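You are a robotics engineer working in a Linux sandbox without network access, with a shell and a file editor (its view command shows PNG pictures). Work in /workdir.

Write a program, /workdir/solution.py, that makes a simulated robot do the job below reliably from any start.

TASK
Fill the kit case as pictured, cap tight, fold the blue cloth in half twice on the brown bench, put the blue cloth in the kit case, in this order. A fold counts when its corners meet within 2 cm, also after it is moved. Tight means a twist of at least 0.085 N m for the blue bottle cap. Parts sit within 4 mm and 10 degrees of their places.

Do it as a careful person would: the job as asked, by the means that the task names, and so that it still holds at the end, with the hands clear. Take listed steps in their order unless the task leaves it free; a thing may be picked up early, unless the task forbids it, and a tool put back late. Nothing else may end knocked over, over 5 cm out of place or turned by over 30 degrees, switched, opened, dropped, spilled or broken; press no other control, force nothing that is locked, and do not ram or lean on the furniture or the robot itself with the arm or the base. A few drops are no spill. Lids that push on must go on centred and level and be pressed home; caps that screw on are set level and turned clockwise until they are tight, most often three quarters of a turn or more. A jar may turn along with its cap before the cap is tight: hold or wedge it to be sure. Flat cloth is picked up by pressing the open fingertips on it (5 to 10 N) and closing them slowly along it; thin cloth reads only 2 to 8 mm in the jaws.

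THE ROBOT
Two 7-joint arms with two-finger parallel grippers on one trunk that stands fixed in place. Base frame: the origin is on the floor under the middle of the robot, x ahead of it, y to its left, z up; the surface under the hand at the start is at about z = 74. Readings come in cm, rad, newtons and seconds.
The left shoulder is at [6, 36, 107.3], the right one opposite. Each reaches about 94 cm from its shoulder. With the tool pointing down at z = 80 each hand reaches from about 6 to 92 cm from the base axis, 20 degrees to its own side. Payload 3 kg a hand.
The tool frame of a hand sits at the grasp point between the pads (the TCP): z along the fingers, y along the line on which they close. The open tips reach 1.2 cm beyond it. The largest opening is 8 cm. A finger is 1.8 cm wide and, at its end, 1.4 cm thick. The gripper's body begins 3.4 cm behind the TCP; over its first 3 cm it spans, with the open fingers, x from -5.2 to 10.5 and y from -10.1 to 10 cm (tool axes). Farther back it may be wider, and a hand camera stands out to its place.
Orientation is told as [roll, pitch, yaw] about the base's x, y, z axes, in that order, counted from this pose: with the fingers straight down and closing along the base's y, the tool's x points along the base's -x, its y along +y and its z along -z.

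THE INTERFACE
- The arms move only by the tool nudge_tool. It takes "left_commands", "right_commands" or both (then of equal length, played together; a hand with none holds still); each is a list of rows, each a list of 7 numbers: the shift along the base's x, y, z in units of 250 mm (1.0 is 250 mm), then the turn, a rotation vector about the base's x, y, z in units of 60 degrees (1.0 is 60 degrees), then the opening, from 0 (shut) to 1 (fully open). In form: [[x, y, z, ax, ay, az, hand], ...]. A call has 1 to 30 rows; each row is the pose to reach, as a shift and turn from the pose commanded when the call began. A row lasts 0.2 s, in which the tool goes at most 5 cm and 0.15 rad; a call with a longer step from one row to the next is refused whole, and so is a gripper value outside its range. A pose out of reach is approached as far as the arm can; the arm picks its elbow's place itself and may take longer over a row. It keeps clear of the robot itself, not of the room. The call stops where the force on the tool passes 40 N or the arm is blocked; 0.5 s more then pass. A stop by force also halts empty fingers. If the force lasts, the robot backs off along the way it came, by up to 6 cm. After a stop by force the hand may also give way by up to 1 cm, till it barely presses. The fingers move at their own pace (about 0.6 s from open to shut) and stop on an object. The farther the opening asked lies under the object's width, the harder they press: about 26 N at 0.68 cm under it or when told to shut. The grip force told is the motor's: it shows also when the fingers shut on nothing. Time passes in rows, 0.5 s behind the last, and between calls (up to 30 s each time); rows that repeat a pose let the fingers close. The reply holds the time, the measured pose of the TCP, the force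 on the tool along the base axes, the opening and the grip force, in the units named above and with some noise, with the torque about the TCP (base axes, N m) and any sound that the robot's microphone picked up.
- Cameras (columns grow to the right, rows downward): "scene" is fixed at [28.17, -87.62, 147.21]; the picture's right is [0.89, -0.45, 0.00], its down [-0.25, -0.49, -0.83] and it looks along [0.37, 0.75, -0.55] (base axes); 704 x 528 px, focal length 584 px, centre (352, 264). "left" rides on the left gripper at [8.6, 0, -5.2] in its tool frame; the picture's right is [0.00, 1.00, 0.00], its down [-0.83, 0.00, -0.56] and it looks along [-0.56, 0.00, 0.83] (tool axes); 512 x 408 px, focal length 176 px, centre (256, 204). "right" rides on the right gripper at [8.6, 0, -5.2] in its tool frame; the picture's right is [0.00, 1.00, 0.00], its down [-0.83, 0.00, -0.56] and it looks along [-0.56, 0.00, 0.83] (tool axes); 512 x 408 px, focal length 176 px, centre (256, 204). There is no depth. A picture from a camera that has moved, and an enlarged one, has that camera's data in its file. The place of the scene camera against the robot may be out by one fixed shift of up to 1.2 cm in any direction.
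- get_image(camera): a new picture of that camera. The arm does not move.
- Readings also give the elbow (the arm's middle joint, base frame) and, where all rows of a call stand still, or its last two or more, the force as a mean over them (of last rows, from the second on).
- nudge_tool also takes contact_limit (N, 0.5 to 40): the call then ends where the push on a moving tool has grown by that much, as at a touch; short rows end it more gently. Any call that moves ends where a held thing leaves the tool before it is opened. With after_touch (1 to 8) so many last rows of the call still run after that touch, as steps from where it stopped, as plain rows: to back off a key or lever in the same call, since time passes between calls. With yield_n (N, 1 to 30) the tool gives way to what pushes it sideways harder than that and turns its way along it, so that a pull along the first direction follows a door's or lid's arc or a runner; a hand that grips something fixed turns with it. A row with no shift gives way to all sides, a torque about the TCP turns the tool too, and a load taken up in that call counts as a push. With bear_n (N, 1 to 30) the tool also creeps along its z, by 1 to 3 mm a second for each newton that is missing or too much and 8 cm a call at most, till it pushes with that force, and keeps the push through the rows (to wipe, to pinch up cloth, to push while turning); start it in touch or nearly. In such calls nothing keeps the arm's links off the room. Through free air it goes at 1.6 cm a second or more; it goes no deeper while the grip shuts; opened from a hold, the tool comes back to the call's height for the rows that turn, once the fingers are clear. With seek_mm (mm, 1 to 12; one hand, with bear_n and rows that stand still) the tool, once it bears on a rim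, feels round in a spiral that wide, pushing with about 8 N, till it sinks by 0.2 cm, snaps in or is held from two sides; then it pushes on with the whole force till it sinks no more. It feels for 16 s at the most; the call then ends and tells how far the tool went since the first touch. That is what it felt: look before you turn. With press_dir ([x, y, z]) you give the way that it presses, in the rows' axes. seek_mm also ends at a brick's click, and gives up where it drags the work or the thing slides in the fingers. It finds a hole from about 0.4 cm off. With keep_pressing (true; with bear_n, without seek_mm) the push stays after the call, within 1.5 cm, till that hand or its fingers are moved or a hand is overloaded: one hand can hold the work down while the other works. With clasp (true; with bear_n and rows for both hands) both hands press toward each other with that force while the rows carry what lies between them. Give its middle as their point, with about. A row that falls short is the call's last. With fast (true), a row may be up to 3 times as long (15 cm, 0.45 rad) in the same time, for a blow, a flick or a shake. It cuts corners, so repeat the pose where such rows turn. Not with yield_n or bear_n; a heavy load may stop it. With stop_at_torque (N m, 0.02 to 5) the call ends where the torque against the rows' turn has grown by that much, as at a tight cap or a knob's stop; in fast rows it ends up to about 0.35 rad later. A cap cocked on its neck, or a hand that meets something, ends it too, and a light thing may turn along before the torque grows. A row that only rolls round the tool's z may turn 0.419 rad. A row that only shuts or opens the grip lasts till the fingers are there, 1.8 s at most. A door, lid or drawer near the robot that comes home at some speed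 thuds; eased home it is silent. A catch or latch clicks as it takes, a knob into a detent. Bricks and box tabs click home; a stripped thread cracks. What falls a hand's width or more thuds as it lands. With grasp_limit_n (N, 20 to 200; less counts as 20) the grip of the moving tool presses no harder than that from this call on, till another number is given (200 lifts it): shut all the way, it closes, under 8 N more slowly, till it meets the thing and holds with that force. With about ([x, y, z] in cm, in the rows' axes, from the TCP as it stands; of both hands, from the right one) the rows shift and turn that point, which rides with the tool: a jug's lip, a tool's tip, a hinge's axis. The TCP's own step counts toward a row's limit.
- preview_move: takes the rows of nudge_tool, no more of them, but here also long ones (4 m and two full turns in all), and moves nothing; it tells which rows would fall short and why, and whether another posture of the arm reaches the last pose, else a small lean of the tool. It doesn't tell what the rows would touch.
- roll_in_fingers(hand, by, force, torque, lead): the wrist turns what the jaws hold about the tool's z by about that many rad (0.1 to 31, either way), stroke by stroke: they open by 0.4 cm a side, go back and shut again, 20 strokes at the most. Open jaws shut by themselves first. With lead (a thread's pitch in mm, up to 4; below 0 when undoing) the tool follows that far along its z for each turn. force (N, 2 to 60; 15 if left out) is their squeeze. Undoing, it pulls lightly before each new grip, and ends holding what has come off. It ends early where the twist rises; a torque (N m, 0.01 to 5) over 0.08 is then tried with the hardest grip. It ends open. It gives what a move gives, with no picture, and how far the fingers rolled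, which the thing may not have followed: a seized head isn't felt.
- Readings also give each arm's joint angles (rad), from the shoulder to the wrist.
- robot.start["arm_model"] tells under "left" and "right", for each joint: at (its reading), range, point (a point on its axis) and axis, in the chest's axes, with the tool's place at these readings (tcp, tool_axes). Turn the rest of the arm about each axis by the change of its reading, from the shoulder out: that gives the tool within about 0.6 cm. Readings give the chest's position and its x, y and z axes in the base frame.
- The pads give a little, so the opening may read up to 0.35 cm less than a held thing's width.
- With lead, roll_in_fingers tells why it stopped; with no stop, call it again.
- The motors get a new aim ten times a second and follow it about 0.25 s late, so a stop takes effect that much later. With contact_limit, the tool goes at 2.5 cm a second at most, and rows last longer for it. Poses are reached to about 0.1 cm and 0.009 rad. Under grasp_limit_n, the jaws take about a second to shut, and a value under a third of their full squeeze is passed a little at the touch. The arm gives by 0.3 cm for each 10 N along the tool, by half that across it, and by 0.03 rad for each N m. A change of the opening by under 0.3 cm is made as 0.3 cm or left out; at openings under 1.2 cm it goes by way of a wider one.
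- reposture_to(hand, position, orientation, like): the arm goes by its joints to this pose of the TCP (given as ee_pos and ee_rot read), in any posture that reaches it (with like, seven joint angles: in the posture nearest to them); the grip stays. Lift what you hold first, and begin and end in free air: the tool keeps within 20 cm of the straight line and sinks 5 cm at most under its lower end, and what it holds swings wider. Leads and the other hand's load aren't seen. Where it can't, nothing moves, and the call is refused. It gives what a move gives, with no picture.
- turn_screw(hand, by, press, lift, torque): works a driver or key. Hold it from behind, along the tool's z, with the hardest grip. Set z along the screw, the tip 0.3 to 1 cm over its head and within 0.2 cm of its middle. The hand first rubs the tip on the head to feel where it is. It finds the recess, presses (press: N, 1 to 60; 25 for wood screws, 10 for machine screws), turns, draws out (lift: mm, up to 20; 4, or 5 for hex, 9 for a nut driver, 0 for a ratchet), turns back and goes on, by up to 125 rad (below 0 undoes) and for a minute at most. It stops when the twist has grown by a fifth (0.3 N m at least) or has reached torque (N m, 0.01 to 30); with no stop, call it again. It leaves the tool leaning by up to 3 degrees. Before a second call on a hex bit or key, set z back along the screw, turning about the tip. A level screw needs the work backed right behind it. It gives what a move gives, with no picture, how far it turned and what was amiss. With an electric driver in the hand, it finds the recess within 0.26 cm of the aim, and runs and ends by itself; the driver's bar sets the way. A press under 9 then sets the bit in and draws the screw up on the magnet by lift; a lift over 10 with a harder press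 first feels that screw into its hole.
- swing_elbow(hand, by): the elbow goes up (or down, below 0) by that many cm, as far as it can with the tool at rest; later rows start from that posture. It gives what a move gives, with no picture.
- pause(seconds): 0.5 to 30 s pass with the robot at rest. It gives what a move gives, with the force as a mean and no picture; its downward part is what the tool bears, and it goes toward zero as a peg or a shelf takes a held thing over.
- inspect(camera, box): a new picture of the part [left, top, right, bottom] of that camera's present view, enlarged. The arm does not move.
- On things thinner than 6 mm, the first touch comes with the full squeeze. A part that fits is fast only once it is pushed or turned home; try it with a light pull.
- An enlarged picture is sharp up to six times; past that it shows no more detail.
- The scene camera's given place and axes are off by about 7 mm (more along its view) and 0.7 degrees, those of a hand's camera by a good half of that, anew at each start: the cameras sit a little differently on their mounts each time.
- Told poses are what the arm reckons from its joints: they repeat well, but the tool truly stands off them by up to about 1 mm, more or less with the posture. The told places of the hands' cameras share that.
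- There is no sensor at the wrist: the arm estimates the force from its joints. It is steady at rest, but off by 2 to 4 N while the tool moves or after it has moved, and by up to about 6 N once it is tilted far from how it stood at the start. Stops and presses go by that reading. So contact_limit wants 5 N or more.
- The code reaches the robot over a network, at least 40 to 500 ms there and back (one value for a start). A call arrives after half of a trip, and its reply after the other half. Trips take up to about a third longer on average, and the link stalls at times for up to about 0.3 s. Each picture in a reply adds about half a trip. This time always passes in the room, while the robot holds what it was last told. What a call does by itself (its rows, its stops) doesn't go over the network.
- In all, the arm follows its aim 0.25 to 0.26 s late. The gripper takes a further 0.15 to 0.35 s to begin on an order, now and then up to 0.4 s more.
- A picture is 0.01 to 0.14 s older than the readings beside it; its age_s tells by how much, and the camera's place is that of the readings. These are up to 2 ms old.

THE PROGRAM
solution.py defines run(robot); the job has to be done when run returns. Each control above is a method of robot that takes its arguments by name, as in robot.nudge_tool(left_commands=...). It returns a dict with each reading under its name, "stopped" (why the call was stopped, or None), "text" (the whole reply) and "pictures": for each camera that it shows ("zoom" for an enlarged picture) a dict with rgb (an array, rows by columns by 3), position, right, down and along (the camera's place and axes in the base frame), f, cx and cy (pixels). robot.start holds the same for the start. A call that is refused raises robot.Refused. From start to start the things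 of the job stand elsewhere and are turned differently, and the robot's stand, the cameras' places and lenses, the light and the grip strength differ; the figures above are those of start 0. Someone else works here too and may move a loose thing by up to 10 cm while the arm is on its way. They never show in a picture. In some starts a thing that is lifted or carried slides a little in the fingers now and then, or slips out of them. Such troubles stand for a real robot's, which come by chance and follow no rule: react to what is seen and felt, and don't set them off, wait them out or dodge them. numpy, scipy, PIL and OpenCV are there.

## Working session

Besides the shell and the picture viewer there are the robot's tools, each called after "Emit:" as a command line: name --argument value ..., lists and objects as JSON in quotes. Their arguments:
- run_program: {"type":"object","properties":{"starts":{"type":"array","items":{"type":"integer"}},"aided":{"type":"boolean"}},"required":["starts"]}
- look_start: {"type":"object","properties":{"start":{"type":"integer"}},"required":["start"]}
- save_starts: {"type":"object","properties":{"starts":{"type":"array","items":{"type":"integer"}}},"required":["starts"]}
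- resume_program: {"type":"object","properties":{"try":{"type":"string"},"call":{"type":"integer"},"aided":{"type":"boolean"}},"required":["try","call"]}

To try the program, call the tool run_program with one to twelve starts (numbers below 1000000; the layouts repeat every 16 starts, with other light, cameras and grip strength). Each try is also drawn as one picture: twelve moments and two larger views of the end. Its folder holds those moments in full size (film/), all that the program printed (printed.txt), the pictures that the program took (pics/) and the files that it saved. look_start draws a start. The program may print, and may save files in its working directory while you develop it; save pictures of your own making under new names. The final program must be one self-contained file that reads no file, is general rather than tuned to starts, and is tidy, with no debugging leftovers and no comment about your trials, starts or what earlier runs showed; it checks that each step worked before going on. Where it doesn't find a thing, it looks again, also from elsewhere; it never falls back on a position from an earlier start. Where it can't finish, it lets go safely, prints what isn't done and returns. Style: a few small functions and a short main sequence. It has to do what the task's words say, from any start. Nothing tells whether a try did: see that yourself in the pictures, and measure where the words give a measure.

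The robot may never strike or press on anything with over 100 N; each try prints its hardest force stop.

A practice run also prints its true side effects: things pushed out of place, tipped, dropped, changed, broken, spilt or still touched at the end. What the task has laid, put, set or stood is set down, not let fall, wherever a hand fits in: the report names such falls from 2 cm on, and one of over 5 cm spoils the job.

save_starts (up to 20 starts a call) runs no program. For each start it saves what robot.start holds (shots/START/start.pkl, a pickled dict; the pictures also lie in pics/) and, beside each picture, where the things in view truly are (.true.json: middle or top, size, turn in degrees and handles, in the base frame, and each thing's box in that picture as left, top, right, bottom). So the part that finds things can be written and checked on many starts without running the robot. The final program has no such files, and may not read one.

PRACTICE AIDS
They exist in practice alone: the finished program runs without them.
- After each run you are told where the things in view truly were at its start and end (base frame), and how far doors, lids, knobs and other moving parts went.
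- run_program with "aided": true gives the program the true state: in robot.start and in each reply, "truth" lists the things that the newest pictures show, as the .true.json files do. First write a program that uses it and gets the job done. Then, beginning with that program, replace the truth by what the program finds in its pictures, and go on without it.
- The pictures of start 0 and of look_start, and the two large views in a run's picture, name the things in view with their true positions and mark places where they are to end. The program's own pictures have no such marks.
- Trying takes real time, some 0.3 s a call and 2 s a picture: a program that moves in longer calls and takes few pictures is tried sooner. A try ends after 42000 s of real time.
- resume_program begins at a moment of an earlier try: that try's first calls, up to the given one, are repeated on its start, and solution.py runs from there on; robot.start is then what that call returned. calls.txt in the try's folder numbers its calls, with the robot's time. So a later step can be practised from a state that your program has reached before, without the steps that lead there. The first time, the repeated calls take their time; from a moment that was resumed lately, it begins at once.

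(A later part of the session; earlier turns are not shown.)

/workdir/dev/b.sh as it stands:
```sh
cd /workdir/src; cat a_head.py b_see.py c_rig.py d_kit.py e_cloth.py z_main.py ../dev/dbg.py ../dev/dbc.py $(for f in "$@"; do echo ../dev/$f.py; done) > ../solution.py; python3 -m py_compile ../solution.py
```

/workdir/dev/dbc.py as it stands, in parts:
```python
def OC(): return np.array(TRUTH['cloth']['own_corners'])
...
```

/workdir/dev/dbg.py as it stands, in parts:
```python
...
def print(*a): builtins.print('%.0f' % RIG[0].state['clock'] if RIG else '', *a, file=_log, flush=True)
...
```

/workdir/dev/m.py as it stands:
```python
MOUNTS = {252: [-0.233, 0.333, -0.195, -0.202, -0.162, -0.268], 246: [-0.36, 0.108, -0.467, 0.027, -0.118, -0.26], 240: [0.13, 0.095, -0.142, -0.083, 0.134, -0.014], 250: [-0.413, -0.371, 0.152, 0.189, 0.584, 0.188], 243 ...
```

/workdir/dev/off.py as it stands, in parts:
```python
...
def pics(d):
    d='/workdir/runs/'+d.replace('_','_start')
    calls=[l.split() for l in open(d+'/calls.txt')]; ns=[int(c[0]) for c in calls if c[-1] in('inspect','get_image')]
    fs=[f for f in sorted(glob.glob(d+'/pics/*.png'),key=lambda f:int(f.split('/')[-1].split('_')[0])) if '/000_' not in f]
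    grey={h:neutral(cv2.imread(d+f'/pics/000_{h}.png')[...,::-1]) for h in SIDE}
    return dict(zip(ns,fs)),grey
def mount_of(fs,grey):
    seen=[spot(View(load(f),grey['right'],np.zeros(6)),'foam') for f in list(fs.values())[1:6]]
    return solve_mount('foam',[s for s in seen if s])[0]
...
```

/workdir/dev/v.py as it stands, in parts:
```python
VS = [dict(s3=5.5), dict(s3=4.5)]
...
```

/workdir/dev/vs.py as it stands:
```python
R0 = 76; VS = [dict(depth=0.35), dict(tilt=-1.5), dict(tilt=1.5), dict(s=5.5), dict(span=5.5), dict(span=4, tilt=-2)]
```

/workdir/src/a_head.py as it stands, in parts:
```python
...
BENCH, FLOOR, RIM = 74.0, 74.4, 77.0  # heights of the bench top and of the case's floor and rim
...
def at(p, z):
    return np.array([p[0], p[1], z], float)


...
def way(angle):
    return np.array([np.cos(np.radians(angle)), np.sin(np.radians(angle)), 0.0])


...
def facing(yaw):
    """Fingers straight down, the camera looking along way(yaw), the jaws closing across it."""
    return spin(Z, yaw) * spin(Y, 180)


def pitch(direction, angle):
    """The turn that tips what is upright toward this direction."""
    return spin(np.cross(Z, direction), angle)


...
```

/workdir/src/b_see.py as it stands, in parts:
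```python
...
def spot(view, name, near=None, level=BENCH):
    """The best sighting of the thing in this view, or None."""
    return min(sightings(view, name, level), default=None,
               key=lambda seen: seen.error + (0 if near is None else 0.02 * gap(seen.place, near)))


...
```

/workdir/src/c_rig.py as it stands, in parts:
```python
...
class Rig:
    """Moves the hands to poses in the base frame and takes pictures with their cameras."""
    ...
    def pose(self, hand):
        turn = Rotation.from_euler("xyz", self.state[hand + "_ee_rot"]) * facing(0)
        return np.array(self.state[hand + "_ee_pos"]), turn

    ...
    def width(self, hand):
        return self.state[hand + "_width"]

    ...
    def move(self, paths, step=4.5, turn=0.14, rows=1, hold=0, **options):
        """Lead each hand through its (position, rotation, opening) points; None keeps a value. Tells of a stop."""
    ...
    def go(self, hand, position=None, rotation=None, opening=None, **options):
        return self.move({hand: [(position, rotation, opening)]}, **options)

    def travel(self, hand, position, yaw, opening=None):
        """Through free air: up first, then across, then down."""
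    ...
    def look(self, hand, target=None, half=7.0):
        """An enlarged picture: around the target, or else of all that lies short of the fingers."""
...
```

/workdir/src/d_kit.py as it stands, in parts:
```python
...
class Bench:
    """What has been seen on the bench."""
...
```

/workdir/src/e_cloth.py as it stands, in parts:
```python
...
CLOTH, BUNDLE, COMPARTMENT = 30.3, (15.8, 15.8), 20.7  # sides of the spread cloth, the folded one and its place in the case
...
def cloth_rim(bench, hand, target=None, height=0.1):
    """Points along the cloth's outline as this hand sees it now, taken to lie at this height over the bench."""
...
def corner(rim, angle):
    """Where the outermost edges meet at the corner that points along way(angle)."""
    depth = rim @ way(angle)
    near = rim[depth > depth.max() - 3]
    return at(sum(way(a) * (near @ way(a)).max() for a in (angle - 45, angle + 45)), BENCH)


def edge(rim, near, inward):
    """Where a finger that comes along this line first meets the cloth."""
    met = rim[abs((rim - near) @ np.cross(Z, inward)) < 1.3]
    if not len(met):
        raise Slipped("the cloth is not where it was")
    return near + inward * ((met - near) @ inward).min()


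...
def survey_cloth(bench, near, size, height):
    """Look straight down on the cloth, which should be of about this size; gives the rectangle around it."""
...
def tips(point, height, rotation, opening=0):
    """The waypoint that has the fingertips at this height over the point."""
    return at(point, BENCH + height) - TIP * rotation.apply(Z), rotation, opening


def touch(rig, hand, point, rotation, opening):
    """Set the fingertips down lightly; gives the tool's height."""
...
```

```bash
cd /workdir; cat dev/pp.py; ls runs/082_start31/pics | tail -12; sed -n '78,95p' runs/082_start31/calls.txt | cut -c1-150; ls runs/082_start7/pics | tail -14;  ls runs/082_start12/pics | tail -8
```

```text
import sys,glob,cv2,numpy as np
W=int(sys.argv[1]); cols=1600//W; ims=[]
for a in sys.argv[2:]:
    r,k=a.split(':')
    d=glob.glob(f'/workdir/runs/{r.replace("_","_start")}')[0]
    for i in k.split(','):
        if i[0]=='f': f=sorted(glob.glob(d+'/film/*.png')+glob.glob(d+'/film/*.jpg'))[int(i[1:])]
        else:
            calls=[l.split() for l in open(d+'/calls.txt')]; n=sum(1 for c in calls if int(c[0])<=int(i) and c[-1] in('inspect','get_image'))
            f=[f for f in sorted(glob.glob(d+'/pics/*.png'),key=lambda f:int(f.split('/')[-1].split('_')[0])) if '/000_' not in f][n-1]
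        im=cv2.resize(cv2.imread(f),(W,W*4//5),interpolation=cv2.INTER_AREA); cv2.putText(im,r+':'+i,(3,14),0,.5,(0,255,255),1); ims.append(im)
cols=min(cols,len(ims))
while len(ims)%cols: ims.append(ims[0]*0)
cv2.imwrite('/workdir/tmp/a.png',np.vstack([np.hstack(ims[i:i+cols]) for i in range(0,len(ims),cols)]))
122_zoom.json
122_zoom.png
124_zoom.json
124_zoom.png
127_zoom.json
127_zoom.png
129_zoom.json
129_zoom.png
131_zoom.json
131_zoom.png
133_zoom.json
133_zoom.png
78 149.2 s nudge_tool
79 149.2 s inspect
80 152.2 s nudge_tool
81 152.3 s inspect
82 153.7 s nudge_tool
83 153.7 s inspect
84 154.9 s nudge_tool
85 157.3 s nudge_tool
86 159.6 s nudge_tool
87 163.1 s nudge_tool
88 164.3 s nudge_tool
89 167.5 s nudge_tool
90 170.7 s nudge_tool
91 172.4 s nudge_tool
92 175.4 s nudge_tool
93 179.5 s nudge_tool
94 184.5 s nudge_tool
95 184.6 s inspect
163_zoom.json
163_zoom.png
165_zoom.json
165_zoom.png
167_zoom.json
167_zoom.png
169_zoom.json
169_zoom.png
184_zoom.json
184_zoom.png
187_zoom.json
187_zoom.png
190_zoom.json
190_zoom.png
117_zoom.json
117_zoom.png
130_zoom.json
130_zoom.png
134_zoom.json
134_zoom.png
137_zoom.json
137_zoom.png
```

```bash
cd /workdir; python3 dev/pp.py 400 082_31:76,81,83,95 082_7:116,118,125,136 082_12:90,92,104,f9; grep -n inspect runs/082_start7/calls.txt | tail -12 | tr '\n' ' '
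```

```text
109:109 238.2 s inspect 113:113 251.8 s inspect 115:115 255.8 s inspect 117:117 258.1 s inspect 125:125 274.4 s inspect 130:130 284.9 s inspect 132:132 289.0 s inspect 134:134 290.7 s inspect 136:136 293.1 s inspect 149:149 329.4 s inspect 152:152 333.6 s inspect 155:155 339.0 s inspect 
```

View /workdir/tmp/a.png

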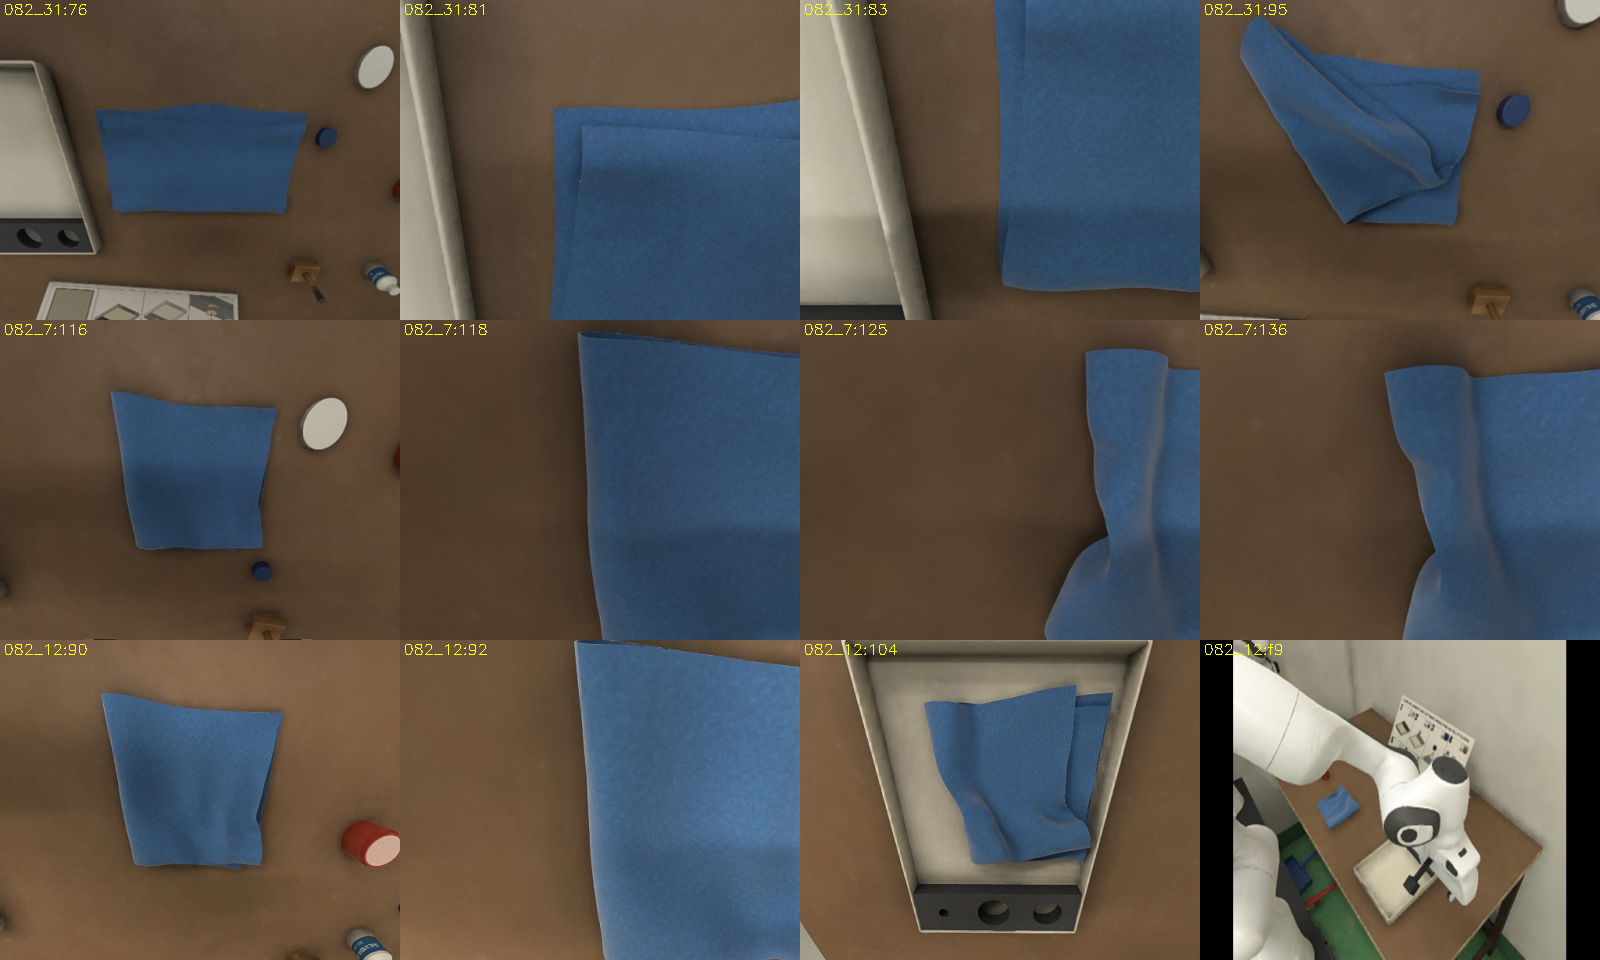

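```bash
cd /workdir; for f in h0 h5 vs m h4; do echo "## $f"; cat dev/$f.py | cut -c1-220; done; cat dev/j.sh; ls runs/082_start12 runs/082_start12/film; tail -5 runs/082_start12/printed.txt | cut -c1-600
```

```text
## h0

RUN, START = map(int, re.findall(r'(\d+)_start(\d+)', os.getcwd())[-1])
def _resume_init(s, robot):
    s.robot = Spy(robot); s.state = robot.start if 'left_ee_pos' in robot.start else s.robot.pause(seconds=0.5)
    s.aim = {hand: (*s.pose(hand), 8.0) for hand in SIDE}; s.sounds = ""
    s.mount = {hand: np.zeros(6) for hand in SIDE}; RIG.append(s); s.mount['right'] = np.array(MOUNTS.get(START, np.zeros(6)))
    s.robot.start = {'pictures': {hand: s.robot.get_image(camera=hand)["pictures"][hand] for hand in SIDE}}
    s.grey = {hand: neutral(s.robot.start["pictures"][hand]["rgb"]) for hand in SIDE}
Rig.__init__ = _resume_init
## h5

def peek(rig, tag):
    rig.look('right', rig.pose('right')[0] - 2 * Z, 12)
    c = OC()[[3, 0, 1, 2]]; print(tag, *(c[1:] - c[0]).T, 'SP %.1f' % cdist(c, c).max())
def run(robot):
    V = dict(s=7.6, span=8, depth=0.2, tilt=0, e=0.3, lean=12, H=2.4); V.update(VS[(RUN - R0) % len(VS)]); print(VS[(RUN - R0) % len(VS)])
    PINCHES[4] = (V['span'], V['depth'], 0.8)
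    rig = Rig(robot); bench = Bench(rig); bench.foam = spot(rig.look('right'), 'foam')
    yaw, bundle = bench.foam.yaw, survey_cloth(bench, bench.foam.place + (-14, 38, 0), BUNDLE, 0.4)
    u, v, taken = way(bundle.yaw), way(bundle.yaw + 90), facing(bundle.yaw)
    near = corner(bundle.rim, bundle.yaw + 135) + V['s'] * u - CLOTH / 2 * v
    pin = catch(bench, "right", near, lambda rim: edge(rim, near, v) - V['e'] * v, v, pitch(v, V['tilt']) * taken, 4); rig.look('right', pin - 4 * u, 10)
    home, rotation, trail = bench.foam.place - 13.35 * way(yaw), facing(yaw), way(yaw + 90)
    end = home + spin(Z, yaw - bundle.yaw).apply(pin - bundle.middle) - P['far'] * trail; L = 8 - V['span']
    rig.move({"right": [tips(pin, 3, taken), tips(pin + 2.5 * v, 11.5 + L, taken), tips(end + (16.5 + L) * trail, 11.5 + L, rotation)]}, step=1.5); peek(rig, 'hang')
    H = V['H']; leaning = pitch(trail, V['lean']) * rotation; early = leaning if V['lean'] > 15 else rotation
    rig.move({"right": [tips(end + (12.5 + L) * trail, 6, early), tips(end + 5 * trail, 5, early), tips(end + trail, H + 0.6, leaning), tips(end, H, leaning)]}, step=1.2)
    rig.go("right", *tips(end - 3 * trail, H, leaning, 7), rows=4, hold=2)
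    rig.go("right", *tips(end - 3 * trail, 12, rotation, 7), step=1.5); peek(rig, 'free')
_mv = Rig.move
def _m(s, paths, **k):
    r = _mv(s, paths, **k)
    if k.get('hold') == 3 and 'contact_limit' in k: print('F', s.state['right_contact_force'], 'z %.2f' % s.pose('right')[0][2], r[:16])
    return r
Rig.move = _m
## vs

R0 = 76; VS = [dict(depth=0.35), dict(tilt=-1.5), dict(tilt=1.5), dict(s=5.5), dict(span=5.5), dict(span=4, tilt=-2)]
## m

MOUNTS = {252: [-0.233, 0.333, -0.195, -0.202, -0.162, -0.268], 246: [-0.36, 0.108, -0.467, 0.027, -0.118, -0.26], 240: [0.13, 0.095, -0.142, -0.083, 0.134, -0.014], 250: [-0.413, -0.371, 0.152, 0.189, 0.584, 0.188], 243
## h4

def run(robot):
    rig = Rig(robot); bench = Bench(rig); bench.foam = spot(rig.look('right'), 'foam')
    b = survey_cloth(bench, bench.foam.place - 13.35 * X, BUNDLE, 0.9)
    for h in (0.9, 0.6, 0.4):
        u, v = way(b.yaw), way(b.yaw + 90); p = corner(b.rim, b.yaw + 135) + 2.5 * u - 5 * v; R = facing(b.yaw)
        rig.move({'right': [tips(p, 0.4 + k, R) for k in (7, 5, 4, 3, 2, 1.3, h + .2, h)]}, hold=2)
        F = rig.state['right_contact_force']
        rig.move({'right': [tips(p + v, 0.4 + h, R)] * 2 + [tips(p + v, 1.4 + h, R)]}, step=.25)
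        print('h', h, F)
        b = survey_cloth(bench, b.middle, BUNDLE, 0.9)
cd /workdir; for r in $(seq -f %03g $1 $2); do echo "$r $(ls -d runs/${r}_* | sed 's/.*start//') $(cat runs/${r}_*/log.txt | cut -d' ' -f2- | tr '\n' ' ' | sed 's/  */ /g; s/\[ /[/g; s/ \]/]/g; s/shut #[0-9]* [a-z]*/w/g')"; done
runs/082_start12:
calls.txt
film
film.png
log.txt
pics
printed.txt
solution.py

runs/082_start12/film:
00_0s.png
01_22s.png
02_36s.png
03_60s.png
04_78s.png
05_100s.png
06_112s.png
07_137s.png
08_166s.png
09_199s.png
10_226s.png
11_265s.png
```

```bash
cd /workdir; cat dev/off.py; cat src/b_see.py
```

```text
import glob,json,sys,os
_src=''.join(open('/workdir/src/'+f).read() for f in ('a_head.py','b_see.py','c_rig.py','d_kit.py','e_cloth.py'))
exec(_src)
np.set_printoptions(precision=2,suppress=True,linewidth=200)
def load(f):
    p=json.load(open(f[:-4]+'.json')); p['rgb']=cv2.imread(f)[...,::-1]; p['file']=f; return p
def pics(d):
    d='/workdir/runs/'+d.replace('_','_start')
    calls=[l.split() for l in open(d+'/calls.txt')]; ns=[int(c[0]) for c in calls if c[-1] in('inspect','get_image')]
    fs=[f for f in sorted(glob.glob(d+'/pics/*.png'),key=lambda f:int(f.split('/')[-1].split('_')[0])) if '/000_' not in f]
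    grey={h:neutral(cv2.imread(d+f'/pics/000_{h}.png')[...,::-1]) for h in SIDE}
    return dict(zip(ns,fs)),grey
def mount_of(fs,grey):
    seen=[spot(View(load(f),grey['right'],np.zeros(6)),'foam') for f in list(fs.values())[1:6]]
    return solve_mount('foam',[s for s in seen if s])[0]
def sheet(ims,cols,W=400):
    ims=[cv2.resize(i,(W,W*4//5),interpolation=cv2.INTER_AREA) for i in ims]
    while len(ims)%cols: ims.append(ims[0]*0)
    cv2.imwrite('/workdir/tmp/a.png',np.vstack([np.hstack(ims[i:i+cols]) for i in range(0,len(ims),cols)]))


# ---------------------------------------------------------------- seeing

RAYS = np.array([way(a)[:2] for a in range(0, 360, 15)]).T


def neutral(rgb):
    """What grey looks like to this camera: the gripper's body if it shows, else as reckoned from the bench's brown."""
    body = np.log(np.median(rgb[-20:-4, 150:360], (0, 1)) + 2)
    tones = np.log(cv2.blur(np.float32(rgb[:255, 96:416]), (5, 5)) + 2).reshape(-1, 3)
    tones = tones[(tones @ (1, 0, -1) > 0.2) & (abs(tones @ (1, -2, 1) + 0.05) < 0.13)]
    warm = tones @ (1, 0, -1)
    reckoned = np.median(tones[abs(warm - np.percentile(warm, 75)) < 0.08], 0) + (0.28, 0.51, 0.76) if len(warm) > 999 else body
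    return np.exp(body if np.ptp(body - reckoned) < 0.06 else reckoned)


class View:
    """One picture with its camera; colours are taken relative to grey."""

    def __init__(self, picture, grey, mount):
        self.f, self.centre = picture["f"], np.array([picture["cx"], picture["cy"]])
        self.told = np.array(picture["position"]), np.array([picture[k] for k in ("right", "down", "along")])
        self.remount(mount)
        rgb = (cv2.GaussianBlur(np.float32(picture["rgb"]), (0, 0), 0.9) + 2) / grey
        red, green, blue = np.moveaxis(np.log(rgb), 2, 0)
        self.warm, self.purple = red - blue, red + blue - 2 * green
        self.brown = (self.warm > 0.3) & (abs(self.purple) < 0.13)
        self.light = rgb[..., 1] / (np.median(rgb[self.brown, 1]) if self.brown.mean() > 0.05 else 0.55)
        self.tone = np.log(self.light) + 0.5j * self.warm
        self.masks = self.classify()

    def remount(self, mount):
        """Apply a correction (shift, then turn in degrees) given in the camera's own axes."""
        self.eye = self.told[0] + mount[:3] @ self.told[1]
        self.axes = Rotation.from_rotvec(np.radians(mount[3:])).as_matrix() @ self.told[1]

    def pixel(self, points):
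        local = (points - self.eye) @ self.axes.T
        return self.centre + self.f * local[..., :2] / np.maximum(local[..., 2:], 1e-3)

    def point(self, pixels, z):
        ray = (pixels - self.centre) / self.f @ self.axes[:2] + self.axes[2]
        return self.eye + ray * (z - self.eye[2]) / np.minimum(ray[..., 2:], -1e-3)

    def sample(self, layer, points):
        """The layer's values at these points; nan outside the picture."""
        u, v = np.moveaxis(np.floor(self.pixel(points)).astype(int), -1, 0)
        inside = (u >= 0) & (v >= 0) & (u < layer.shape[1]) & (v < layer.shape[0])
        return np.where(inside, layer[v * inside, u * inside], np.nan)

    def classify(self):
        warm, purple, light = self.warm, self.purple, self.light
        return {"white": (warm > -0.2) & (warm < 0.27) & (light > 0.9) & (purple < 0.07),
                "black": (warm > -0.3) & (warm < 0.22) & (light < 1.15),
                "slate": (warm > -0.25) & (warm + 0.2 * light < 0.21),
                "navy": (warm < -0.05) & (purple > 0.04) & (light < 1.1),
                "blue": (warm < -0.15) & (purple > -0.3),
                "orange": (warm > 0.64) & (purple < 0.15),
                "red": (warm > 0.05) & ((purple > 0.22) | (purple > 0.07) & (light > 1.3))}

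    def outlines(self, colour):
        """The convex outline of each patch of this colour, as evenly spaced pixels."""
        size = 3 + 2 * int((0.3 if colour == "slate" else 0.1) * self.f / (self.eye[2] - BENCH))
        disc = cv2.getStructuringElement(cv2.MORPH_ELLIPSE, (size, size))
        mask = np.uint8(self.masks[colour])
        mask = cv2.morphologyEx(mask, cv2.MORPH_CLOSE if colour == "red" else cv2.MORPH_OPEN, disc)
        for contour in cv2.findContours(mask, cv2.RETR_LIST, cv2.CHAIN_APPROX_SIMPLE)[0]:
            if cv2.contourArea(contour, oriented=True) < -15:
                hull = cv2.convexHull(contour)[:, 0] + 0.5
                run = np.cumsum(np.linalg.norm(hull - np.roll(hull, 1, 0), axis=1))
                even = np.linspace(0, run[-1], 80, endpoint=False)
                yield np.stack([np.interp(even, run, c, period=run[-1]) for c in hull.T], 1)

    def grain(self, points):
        """The size of a pixel at these points, in cm."""
        return (points.mean(0) - self.eye) @ self.axes[2] / self.f

    def excess(self, outline, points):
        """How far the outline reaches beyond the points' silhouette, in each direction."""
        return ((outline @ RAYS).max(0) - (self.pixel(points) @ RAYS).max(0)) * self.grain(points)

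    def misfit(self, outline, points):
        """How far each point of the outline lies outside the points' silhouette."""
        pixels = self.pixel(points)
        hull = pixels[cv2.convexHull(np.float32(pixels), returnPoints=False)[:, 0]]
        normals = (np.roll(hull, -1, 0) - hull) @ [[0, -1], [1, 0]]
        normals /= np.linalg.norm(normals, axis=1, keepdims=True) + 1e-12
        return (outline @ normals.T - (hull * normals).sum(1)).max(1) * self.grain(points)


# place: the middle of the foot, on the surface; yaw: for a lying part, the way from its foot to its top.
Sighting = namedtuple("Sighting", "error place yaw lying view outline")


def posed(points, place, yaw, lying=False):
    if lying:
        points = spin(Y, 90).apply(points) + points[:, 0].max() * Z
    return spin(Z, yaw).apply(points) + place


def fit(view, name, outline, level=BENCH, heading=None):
    """The pose that best explains the outline: upright, or lying along the heading."""
    shape, lying, yaw = THINGS[name].shape, heading is not None, heading or 0
    middle = posed(shape, level * Z, yaw, lying).mean(0)
    flat = view.point(outline, middle[2])
    start = at((flat.min(0) + flat.max(0)) / 2 - middle, level)
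    if abs(view.excess(outline, posed(shape, start, yaw, lying)).mean()) > 0.15 * THINGS[name].width + 0.2:
        return None
    best = least_squares(lambda p: np.r_[view.misfit(outline, posed(shape, at(p, level), yaw + p[2], lying)),
                                         p[2] * (1 if name in TAILS else 0.002)], at(start, 0), loss="soft_l1", f_scale=0.05)
    return Sighting(np.percentile(abs(best.fun), 70), at(best.x, level), yaw + best.x[2], lying, view, outline)


def headings(view, name, outline, level):
    """The ways in which a fallen part with this outline may point."""
    if name not in TAILS:
        return range(0, 360, 60)
    shape, ways = THINGS[name].shape, np.array([way(a) for a in range(0, 360, 2)])
    head = view.point(outline.mean(0), level + shape[:, 0].max())
    votes = np.mean([np.mean([view.sample(view.masks[colour], head + (z - shape[:, 2].mean()) * ways) == 1 for z in heights], 0)
                     for colour, heights in TAILS[name]], 0)
    return [bearing(ways[votes > 0.7].sum(0))] if votes.max() > 0.7 else []


def plausible(name, seen):
    """Does the outline fit, has it bench or cloth around it, and is a blue label there only on the bottle?"""
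    view, thing = seen.view, THINGS[name]
    distance = np.linalg.norm(seen.place - view.eye)
    if seen.error > 0.06 + 0.004 * distance + 0.04 * thing.shape[:, 1].max() or distance > 65:
        return False
    middle = seen.outline.mean(0)
    if name == "brush" and view.sample(view.masks["black"], view.point(middle, BENCH)) != 1:
        return False
    if name == "foam" or seen.lying and name in TAILS:
        return True
    if seen.place[2] > BENCH and name not in TAILS:
        return seen.error < 0.04 + 0.002 * distance
    label = view.sample(view.masks["blue"], seen.place + lathe((2, 1.6), (3, 1.6))) == 1
    spokes = seen.outline - middle
    ring = view.point(seen.outline + spokes * (0.1 + 2.5 / np.linalg.norm(spokes, axis=1, keepdims=True)), BENCH)
    ground = view.sample(view.brown | (view.warm < -0.3) & (view.purple < 0.12), ring) == 1
    return ground.mean() > 0.45 and label.mean() > 0.1 if name == "bottle" else ground.mean() > 0.7


def sightings(view, name, level=BENCH):
    """For each patch that may be the thing, its likeliest pose."""
    for outline in view.outlines(THINGS[name].colour):
        fits = [fit(view, name, outline, level)]
        if name in TAILS or name != "foam" and not (fits[0] and fits[0].error < 0.04):
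            fits += [fit(view, name, outline, level, heading) for heading in headings(view, name, outline, level)]
        fits = [seen for seen in fits if seen and plausible(name, seen)]
        if fits:
            yield min(fits, key=lambda seen: seen.error + 0.03 * seen.lying)


def upside_down(name, seen):
    """Upright, the cap and the lid show a plain top and the pot shows its pale polish."""
    view, thing = seen.view, THINGS[name]
    rings = [np.median(view.sample(view.light, seen.place + lathe((thing.height, k * thing.width)))) for k in (0.1, 0.3, 0.4, 0.45)]
    return not seen.lying and name not in TAILS and (min(rings) > 0.75 * max(rings)) == (name == "pot")


def spot(view, name, near=None, level=BENCH):
    """The best sighting of the thing in this view, or None."""
    return min(sightings(view, name, level), default=None,
               key=lambda seen: seen.error + (0 if near is None else 0.02 * gap(seen.place, near)))


def lattice(a, b):
    return np.array([i * a + j * b for i in range(-6, 7) for j in range(-6, 7)])


def match(view, edges, pivot, offsets, tilts=(0,)):
    """Of these offsets of a body's foot from the pivot, and tilts about it toward the camera, where its edges show best."""
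    toward, scores = bearing(view.eye - pivot), np.zeros((len(tilts), len(offsets)))
    for score, tilt in zip(scores, tilts):
        turn = pitch(way(toward), tilt)
        for height, radius, side, colour in edges:
            spokes = turn.apply([way(toward + side + a) for a in range(-72, 73, 8)])
            arcs = pivot + turn.apply(offsets + height * Z)[:, None] + radius * spokes
            step = sum(np.sign(d) * view.sample(view.tone, arcs + d * spokes) for d in (-0.1, -0.06, -0.02, 0.02, 0.06, 0.1)) / 3
            within, beyond = (view.sample(view.masks[colour], arcs + d * spokes) == 1 if colour else 1 for d in (-0.2, 0.2))
            score += (np.nan_to_num(np.tanh(2 * abs(step))) * (0.3 + 0.7 * within) + 0.3 * (within > beyond)).mean(1) / len(edges)
        score -= min(abs(tilt), 15) / 300
    i, j = np.unravel_index(scores.argmax(), scores.shape)
    return offsets[j], tilts[i], scores.max()


def see_seat(view, edges, place):
    """Where the upright thing with these edges stands near the place, and how clearly it shows."""
    for step in (0.08, 0.015):
        offset, _, score = match(view, edges, place, lattice(step * X, step * Y))
        place = place + offset
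    return place, score


def see_held(view, name, grip, foot):
    """Where the foot of the held part is, and how far the part has swung in the fingers toward the camera."""
    toward, edges = unit(at(view.eye - grip, 0)), EDGES[name]
    offset, tilt, _ = match(view, edges, grip, foot - grip - np.outer(np.arange(-0.5, 3.5, 0.08), Z), range(-50, 51))
    offset, tilt, score = match(view, edges, grip, offset + lattice(0.02 * Z, 0.025 * np.cross(Z, toward)), tilt + np.linspace(-2, 2, 13))
    if score < 0.3:
        return foot, None
    seen = grip + pitch(toward, tilt).apply(offset)
    return view.point(view.pixel(seen), foot[2]) if abs(seen[2] - foot[2]) < 0.3 else seen, tilt


def solve_mount(name, seen):
    """The camera correction that makes several sightings of one thing agree, and what misfit is left."""
    def residuals(p):
        mount, place, yaw, stretch, blur = p[:6], at(p[6:8], BENCH), p[8], p[9:11], p[11]
        points = posed(THINGS[name].shape * (1 + at(stretch, 0)), place, yaw)
        for s in seen:
            s.view.remount(mount)
        misfits = [s.view.misfit(s.outline, points) + blur * s.view.grain(points) for s in seen]
        return np.r_[np.concatenate(misfits), 0.08 * mount, yaw / 100, 2 * stretch]
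    start = np.r_[np.zeros(6), seen[0].place[:2], seen[0].yaw, np.zeros(3)]
    best = least_squares(residuals, start, loss="soft_l1", f_scale=0.03)
    return best.x[:6], np.percentile(abs(best.fun), 85)
```

```bash
cd /workdir; wc -c dev/e*.py dev/f?.py dev/g?.py dev/t*.py dev/h?.py | tr '\n' ' '; grep -hE '"""|^ *#' dev/e*.py dev/f?.py dev/g?.py dev/t*.py dev/h?.py | sort | uniq | cut -c1-170 | head -50; ls *.md notes* 2>/dev/null
```

```text
 3960 dev/e1.py   170 dev/e10.py   359 dev/e11.py  1037 dev/e12.py  1396 dev/e13.py  1026 dev/e14.py  1220 dev/e15.py  1789 dev/e2.py  5352 dev/e3.py  3033 dev/e4.py   979 dev/e5.py   267 dev/e6.py   687 dev/e7.py   322 dev/e8.py   410 dev/e9.py  9407 dev/e_cloth_v1.py 10060 dev/e_cloth_v2.py  1663 dev/e_head.py  2634 dev/f1.py  2732 dev/f2.py  2569 dev/f3.py  1748 dev/f4.py  1872 dev/f5.py  5697 dev/f6.py   915 dev/g1.py  7906 dev/g2.py   842 dev/t1.py  2276 dev/t2.py  1235 dev/t3.py   515 dev/t4.py  1603 dev/t5.py   445 dev/ta.py   513 dev/table.py   635 dev/h0.py   952 dev/h1.py  1280 dev/h2.py  1268 dev/h3.py   639 dev/h4.py  1902 dev/h5.py 83315 total     """Find the spread cloth, and slide it away from the robot if its near corners are out of the hands' reach."""
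    """Lift the cloth by its near corners, lay its lower half down and bring the upper half back over it."""
    """Look closely at the cloth and pinch it where aim(rim) says; after a miss, press a little deeper."""
    """Look down on the cloth from the height z; gives the rectangle around it."""
    """One finger pins the cloth while the other sweeps the edge up against it; gives the pinned point."""
    """Points along the cloth's outline as this hand sees it now, taken to lie at this height over the bench."""
    """Set the fingertips down lightly; gives the tool's height."""
    """Take both layers at the right end and turn them over onto the left end."""
    """Take the bundle at its last crease, trail its loose edges over the rim and lay it on the case's floor."""
    """The waypoint that has the fingertips at this height over the point."""
    """Where a finger that comes along this line first meets the cloth."""
    """Where the outermost edges meet at the corner that points along way(angle)."""
    """near-left, near-right, far-right, far-left"""
    """where the outermost edges near the corner that points along angle would meet"""
# ---------------------------------------------------------------- the cloth
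# For so many layers: the jaws' opening, how deep they press, and how high the cloth's edge lies.
```

```bash
cd /workdir; cat runs/*/log.txt 2>/dev/null | grep -i variant | cut -d' ' -f2- | sort | uniq -c | sort -rn | cut -c1-130 | head -70; cat dev/f4.py | cut -c1-200
```

```text
      6 variant {'s3': 5.5}
      6 variant {'s3': 4.5}
      6 variant {'s2': 6.5}
      6 variant {'s2': 5.5}
      2 variant {} {} ('end', 2, 8)
      2 variant {} {} ('end', 2, 5, 6)
      2 variant {} {} ('diag', 3.5, 8)
      2 variant {} {} ('diag', 3.5, 5)
      2 variant {'skew': -1, 'side': 0.1} {} (6.7, 7.5)
      2 variant {'skew': -1, 'side': 0.1} {} (6.7, 5.5)
      2 variant {'skew': -1, 'side': 0.1} {} (6.7, 3.5)
      2 variant {'skew': -1, 'side': 0.1} {} (4.7, 7.5)
      2 variant {'skew': -1, 'side': 0.1} {} (4.7, 5.5)
      2 variant {'skew': -1, 'side': 0.1} {} (4.7, 3.5)
      2 variant 3
      2 variant 2
      2 variant 1
      2 variant 0
      2 (9, 6.5)
      2 (9, 5)
      2 (8, 8)
      2 (7, 6.5)
      2 (7, 5)
      2 (2.5, 5.5, 14, 0)
      2 (13, 5.5, 3) 30.0
      2 (11, 5)
      2 (1.5, 5.5, 14, 0)
      1 {'s': 6} 30.0
      1 {'s': 6, 'th': 22, 'phi': 35} 30.0
      1 {'s': 4.5, 'th': 45, 'phi': 60} 30.0
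      1 {'s': 4.5, 'th': 35, 'phi': 20} 30.0
      1 {'s': 3} 30.0
      1 {'s': 3, 'th': 22, 'phi': 35} 30.0
      1 variant {}
      1 variant {'skew': -5, 'wide': 0.3}
      1 variant {'skew': -5, 'wide': 0.3, 's3': 9, 'H3': 2.5}
      1 variant {'skew': -5, 'wide': 0.3, 's3': 6, 'H3': 2.5}
      1 variant {'skew': -5, 'wide': 0.3, 'O3': 6.5, 'H3': 2.5}
      1 variant {'skew': -5, 'wide': 0.3, 'H3': 3.5}
      1 variant {'skew': -5, 'wide': 0.3, 'H3': 3.5, 'lean3': -25}
      1 variant {'s3': 9, 'H3': 2.5}
      1 variant {'s3': 6, 'H3': 2.5}
      1 variant {'rel': 6, 'ahead': 4.6, 'lean': 15, 'H': 3.5, 'skew': -2} {} (7, 0, (5, 14))
      1 variant {'rel': 6, 'ahead': 4.6, 'lean': 15, 'H': 3.5, 'skew': -2} {} (7, 0, (3.5, 9))
      1 variant {'rel': 6, 'ahead': 4.6, 'lean': 15, 'H': 3.5, 'skew': -2} {} (5, 0, (5, 14))
      1 variant {'rel': 6, 'ahead': 4.6, 'lean': 15, 'H': 3.5, 'skew': -2} {} (5, 0, (3.5, 9))
      1 variant {'rel': 2, 'ahead': 4.6} {} (7, 0, (5, 14))
      1 variant {'rel': 2, 'ahead': 4.6} {} (7, 0, (3.5, 9))
      1 variant {'rel': 2, 'ahead': 4.6} {} (5, 0, (5, 14))
      1 variant {'rel': 2, 'ahead': 4.6} {} (5, 0, (3.5, 9))
      1 variant {'rel': 2, 'ahead': 4.6, 'skew': -4, 'wide': 0.3, 'side': 0.1} {} (7, 0, (5, 14))
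      1 variant {'rel': 2, 'ahead': 4.6, 'skew': -4, 'wide': 0.3, 'side': 0.1} {} (7, 0, (3.5, 9))
      1 variant {'rel': 2, 'ahead': 4.6, 'skew': -4, 'wide': 0.3, 'side': 0.1} {} (5, 0, (5, 14))
      1 variant {'rel': 2, 'ahead': 4.6, 'skew': -4, 'wide': 0.3, 'side': 0.1} {} (5, 0, (3.5, 9))
      1 variant {'O3': 6.5, 'H3': 2.5}
      1 variant {'H3': 3.5}
      1 variant {'H3': 3.5, 'lean3': -25}
      1 variant 9
      1 variant 8
      1 variant 7
      1 variant 6
      1 variant 5
      1 variant 4
      1 variant 11
      1 variant 10
      1 7 9 7 6
      1 7 7 5 6
      1 7 5 7 6
      1 5.0 7.0 drop
      1 5 9 7 4.5
def funnel(O, extra, O1=None, step=.4):
    h = 'right'
    k = C('corners'); o = np.argsort(k[:, 1]); v = k[o[2:]].mean(0)-k[o[:2]].mean(0); y = ang(v)-135; d = dirn(y)
    tip = C().mean(0); a, b = tip+d*(O/2-.9-3.5), tip+d*(O/2-.9+extra)
    z = press({h: a}, {h: facing(y)}, O, .05, top=76., z=75.15)[h]
    g.move({h: [(P(a, z), None, O), (P(b, z), None, O)]}, step=step, hold=2)
    if O1: g.move({h: [(None, None, O+(O1-O)*k/8) for k in range(1, 9)]}, hold=2)
    Z(h); S(' in  ')
    g.move({h: [(P(b-2*d, z+.2), None, 8), (P(b-3*d, 79), None, 8), (P(b, 82), None, 8)]}, step=1)
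    Z(h); S('out  ')
def straddle(D=3, follow=0.):
    h = 'right'
    k = C('corners'); tip = C().mean(0); y = ang(k.mean(0)-tip); d = dirn(y)
    a, b = tip+d*(D-3.5), tip+d*D
    z = press({h: a}, {h: facing(y)}, 8, .05, top=76., z=75.15)[h]
    g.move({h: [(P(a, z), None, 8), (P(b, z), None, 8)]+[(P(b+d*follow*k/14, z), None, 8*(1-k/14)) for k in range(1, 15)]}, step=.5, hold=3)
    Z(h); S('pinch w%.2f' % g.state[h+'_width'])
    return b+d*follow
def place(b, tip, D, floor, lift, H, tag):
    h = 'right'; d = dirn(-45); R = facing(-45); end = tip+D*d; L = 21.4-D
    if lift > 15: pts = [(P(b+d*2, 80), None, 0), (P(b+d*8, 75.3+L+4.5), None, 0), (P(end+d*L, 75.3+L+4.5), R, 0), (P(end+d*L, 75.3+L), R, 0), (P(end+d*8, 75.3+floor+11), R, 0), (P(end+d*2, 75.3+floor
    else: pts = [(P(b, 75.3+lift), None, 0), (P(b-d*3, 75.3+lift), None, 0)]; end = b-d*5
    g.move({h: pts[:3]}, step=2, hold=2); g.zoom('scene', g.pos(h)-8*UP, 18)
    g.move({h: pts[3:]+[(P(end, 75.3+floor+H), R, 0)]}, step=1.5)
    g.move({h: [(None, None, 6)]}, rows=4, hold=2)
    g.move({h: [(P(end, 83), None, 6), (P(end+8*d, 85), None, 8)]}, step=2); Z(h); S(tag)
```

```bash
cd /workdir; cat > dev/mk.py <<'E'
import sys; exec(open('/workdir/dev/off.py').read()); exec(open('/workdir/dev/m.py').read())
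for a in sys.argv[1:]:
    MOUNTS[int(a.split('_')[1])] = mount_of(*pics(a)).round(3).tolist()
open('/workdir/dev/m.py','w').write('\nMOUNTS = %s\n' % MOUNTS)
E
python3 dev/mk.py 082_12 082_7
cat > dev/h6.py <<'E'

def peek(rig, tag):
    rig.look('right', rig.pose('right')[0] - 2 * Z, 12)
    c = OC()[[3, 0, 1, 2]]; print(tag, *(c[1:] - c[0]).T, 'SP %.1f' % cdist(c, c).max())
def run(robot):
    V = dict(s=5.5, span=8, depth=0.2, tilt=0.7, e=0.3, lean=12, H=2.4); V.update(VS[(RUN - R0) % len(VS)]); print(VS[(RUN - R0) % len(VS)])
    rig = Rig(robot); bench = Bench(rig); bench.foam = spot(rig.look('right'), 'foam')
    yaw, bundle = bench.foam.yaw, survey_cloth(bench, bench.foam.place + (-14, 38, 0), BUNDLE, 0.5)
    u, v, taken = way(bundle.yaw), way(bundle.yaw + 90), facing(bundle.yaw)
    near = corner(bundle.rim, bundle.yaw + 135) + V['s'] * u - CLOTH / 2 * v
    rig.travel('right', at(near + 2 * v, 86), bundle.yaw, 8)
    outside = edge(cloth_rim(bench, 'right', near, 0.8), near, v) - V['e'] * v
    eye = at(near + 5 * v - 16 * X, 80); R = pitch(X, -45) * facing(0)
    rig.move({'left': [(at(eye + 25 * Y + 10 * X, 90), R, 8), (eye + 15 * Y + 3 * Z, R, 8), (eye, R, 8)]})
    side = lambda z=2: rig.look('left', at(near + 5 * v - 3 * u, BENCH + z), 7)
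    span, rotation = V['span'], pitch(v, V['tilt']) * taken; pin = outside + span * v
    z = touch(rig, 'right', pin - span / 2 * v, rotation, span) - V['depth']; print('z', z); side()
    for a, b in ((8, 6), (6, 4), (4, 2), (2, 0)):
        r = rig.move({'right': [(at(pin - w / 2 * v, z), rotation, w) for w in np.linspace(a, b, 5)]}, hold=2, contact_limit=22)
        print(rig.width('right'), rig.state['right_contact_force'], rig.pose('right')[0][2], r[:10]); side()
    for p in (tips(pin, 3, taken), tips(pin + 1.2 * v, 7, taken), tips(pin + 2.5 * v, 11.5, taken)):
        rig.go('right', *p, step=1.5); side(p[0][2] - BENCH - 4)
    peek(rig, 'hang')
E
echo "
R0 = 83; VS = [dict()]" > dev/vs.py; sh dev/b.sh m h0 vs h6; sed -n '86,92p' runs/082_start12/calls.txt
```

```text
86 213.4 s nudge_tool
87 213.8 s inspect
88 218.0 s nudge_tool
89 218.4 s inspect
90 220.9 s nudge_tool
91 221.4 s inspect
92 223.1 s nudge_tool
```

Emit:
resume_program --try "082_start12" --call 87 --aided true

```text
start 12: the program ran to its end; ended at 254 s after 27 calls; force stops 0; side effects: silver cloth is still touched; picture: runs/083_start12/film.png
truly, at the start (base frame, cm): silver dip bottle middle [64.6, 27.9, 77.6], turned -18.0 degrees; red polish pot middle [48.7, 21.5, 76.1], turned 161.0 degrees; round brush middle [70.7, 20.5, 79.2], turned 67.0 degrees; blue bottle cap middle [58.5, 32.6, 74.8], turned -101.0 degrees; white pot lid middle [44.9, 28.4, 74.5], turned -148.0 degrees; blue cloth middle [49.7, -7.0, 74.0], its own corners [[31.3, 5.4, 74.1], [37.2, -24.3, 74.1], [67.1, -18.9, 74.1], [61.2, 10.8, 74.1]], 100% lying open; brown bench top [64.0, -7.0, 74.0], turned -90.0 degrees; kit case top [46.0, -37.0, 74.4], turned -90.0 degrees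; brush block middle [70.7, 20.5, 75.2], turned -113.0 degrees; care kit leaflet middle [84.4, -12.3, 87.3], turned -87.0 degrees; kit case middle [49.0, -37.0, 75.5], turned -90.0 degrees
truly, at the end (base frame, cm): silver dip bottle middle [64.6, 27.9, 77.6], turned -18.0 degrees; red polish pot middle [48.7, 21.5, 76.1], turned 161.0 degrees; round brush middle [70.7, 20.5, 79.2], turned 67.0 degrees; blue bottle cap middle [58.5, 32.6, 74.8], turned -101.0 degrees; white pot lid middle [44.9, 28.4, 74.5], turned -148.0 degrees; blue cloth middle [44.2, 4.9, 83.4], its own corners [[37.6, 5.0, 77.8], [38.2, 7.2, 76.5], [38.1, 7.5, 77.9], [37.4, 4.6, 77.5]], 10% lying open; brown bench top [64.0, -7.0, 74.0], turned -90.0 degrees; kit case top [46.0, -37.0, 74.4], turned -90.0 degrees; brush block middle [70.7, 20.5, 75.2], turned -113.0 degrees; care kit leaflet middle [84.4, -12.3, 87.3], turned -87.0 degrees; kit case middle [49.0, -37.0, 75.5], turned -90.0 degrees
```

```bash
cd /workdir; sh dev/j.sh 83 83; cat dev/lastn.py; python3 dev/lastn.py 9 083
```

```text
083 12 {} fold2 x 0.5 -0.2 0.0 y 0.4 1.6 1.3 z 0.0 0.2 0.4 top 2.7 [16.4 16.] SP 1.6 #8 left hand out of reach, approached as far as the arm can: row 9 (row 9: the arm would meet the robot's body; short by 3.0 cm and 0.07 rad) z 75.36 5.98 [-2.1, -0.3, 4.7] 75.54 3.85 [-1.9, -3.5, 7.6] 75.57 1.93 [-1.3, -2.6, 6.2] 75.55 0.41 [-0.5, -1.5, 6.3] 75.54 hang [0.2 0.8 0.7] [0.4 2.6 2.9] [0.3 -1. 0.4] SP 3.0 
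import sys; sys.path.insert(0,'/workdir/dev')
import glob,cv2,numpy as np
n=int(sys.argv[1]); W=min(400,1800//n); rows=[]
for r in sys.argv[2:]:
    for d in sorted(glob.glob(f'/workdir/runs/{r}_*')):
        fs=sorted(glob.glob(d+'/pics/*.png'),key=lambda f:int(f.split('/')[-1].split('_')[0]))[-n:]
        rows.append(np.hstack([cv2.resize(cv2.imread(f),(W,W*4//5),interpolation=cv2.INTER_AREA) for f in fs]))
cv2.imwrite('/workdir/tmp/a.png',np.vstack(rows))
```

```bash
cd /workdir; cat > dev/side.py <<'E'
import sys,glob,cv2,numpy as np
rows=[]; idx=[int(i) for i in sys.argv[1].split(',')]; cols=int(sys.argv[2]); W=1600//cols
for r in sys.argv[3:]:
    for d in sorted(glob.glob(f'/workdir/runs/{r}*')):
        fs=sorted(glob.glob(d+'/pics/*.png'),key=lambda f:int(f.split('/')[-1].split('_')[0]))
        for i in idx:
            im=cv2.resize(cv2.imread(fs[i]),(W,W*4//5),interpolation=cv2.INTER_AREA)[::-1,::-1]
            rows.append(np.uint8(255*(im/255.)**0.7))
while len(rows)%cols: rows.append(rows[0]*0)
cv2.imwrite('/workdir/tmp/a.png',np.vstack([np.hstack(rows[i:i+cols]) for i in range(0,len(rows),cols)]))
E
python3 dev/side.py -9,-8,-7,-6,-5,-4,-3,-2 4 083
```

```text
(no output)
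```

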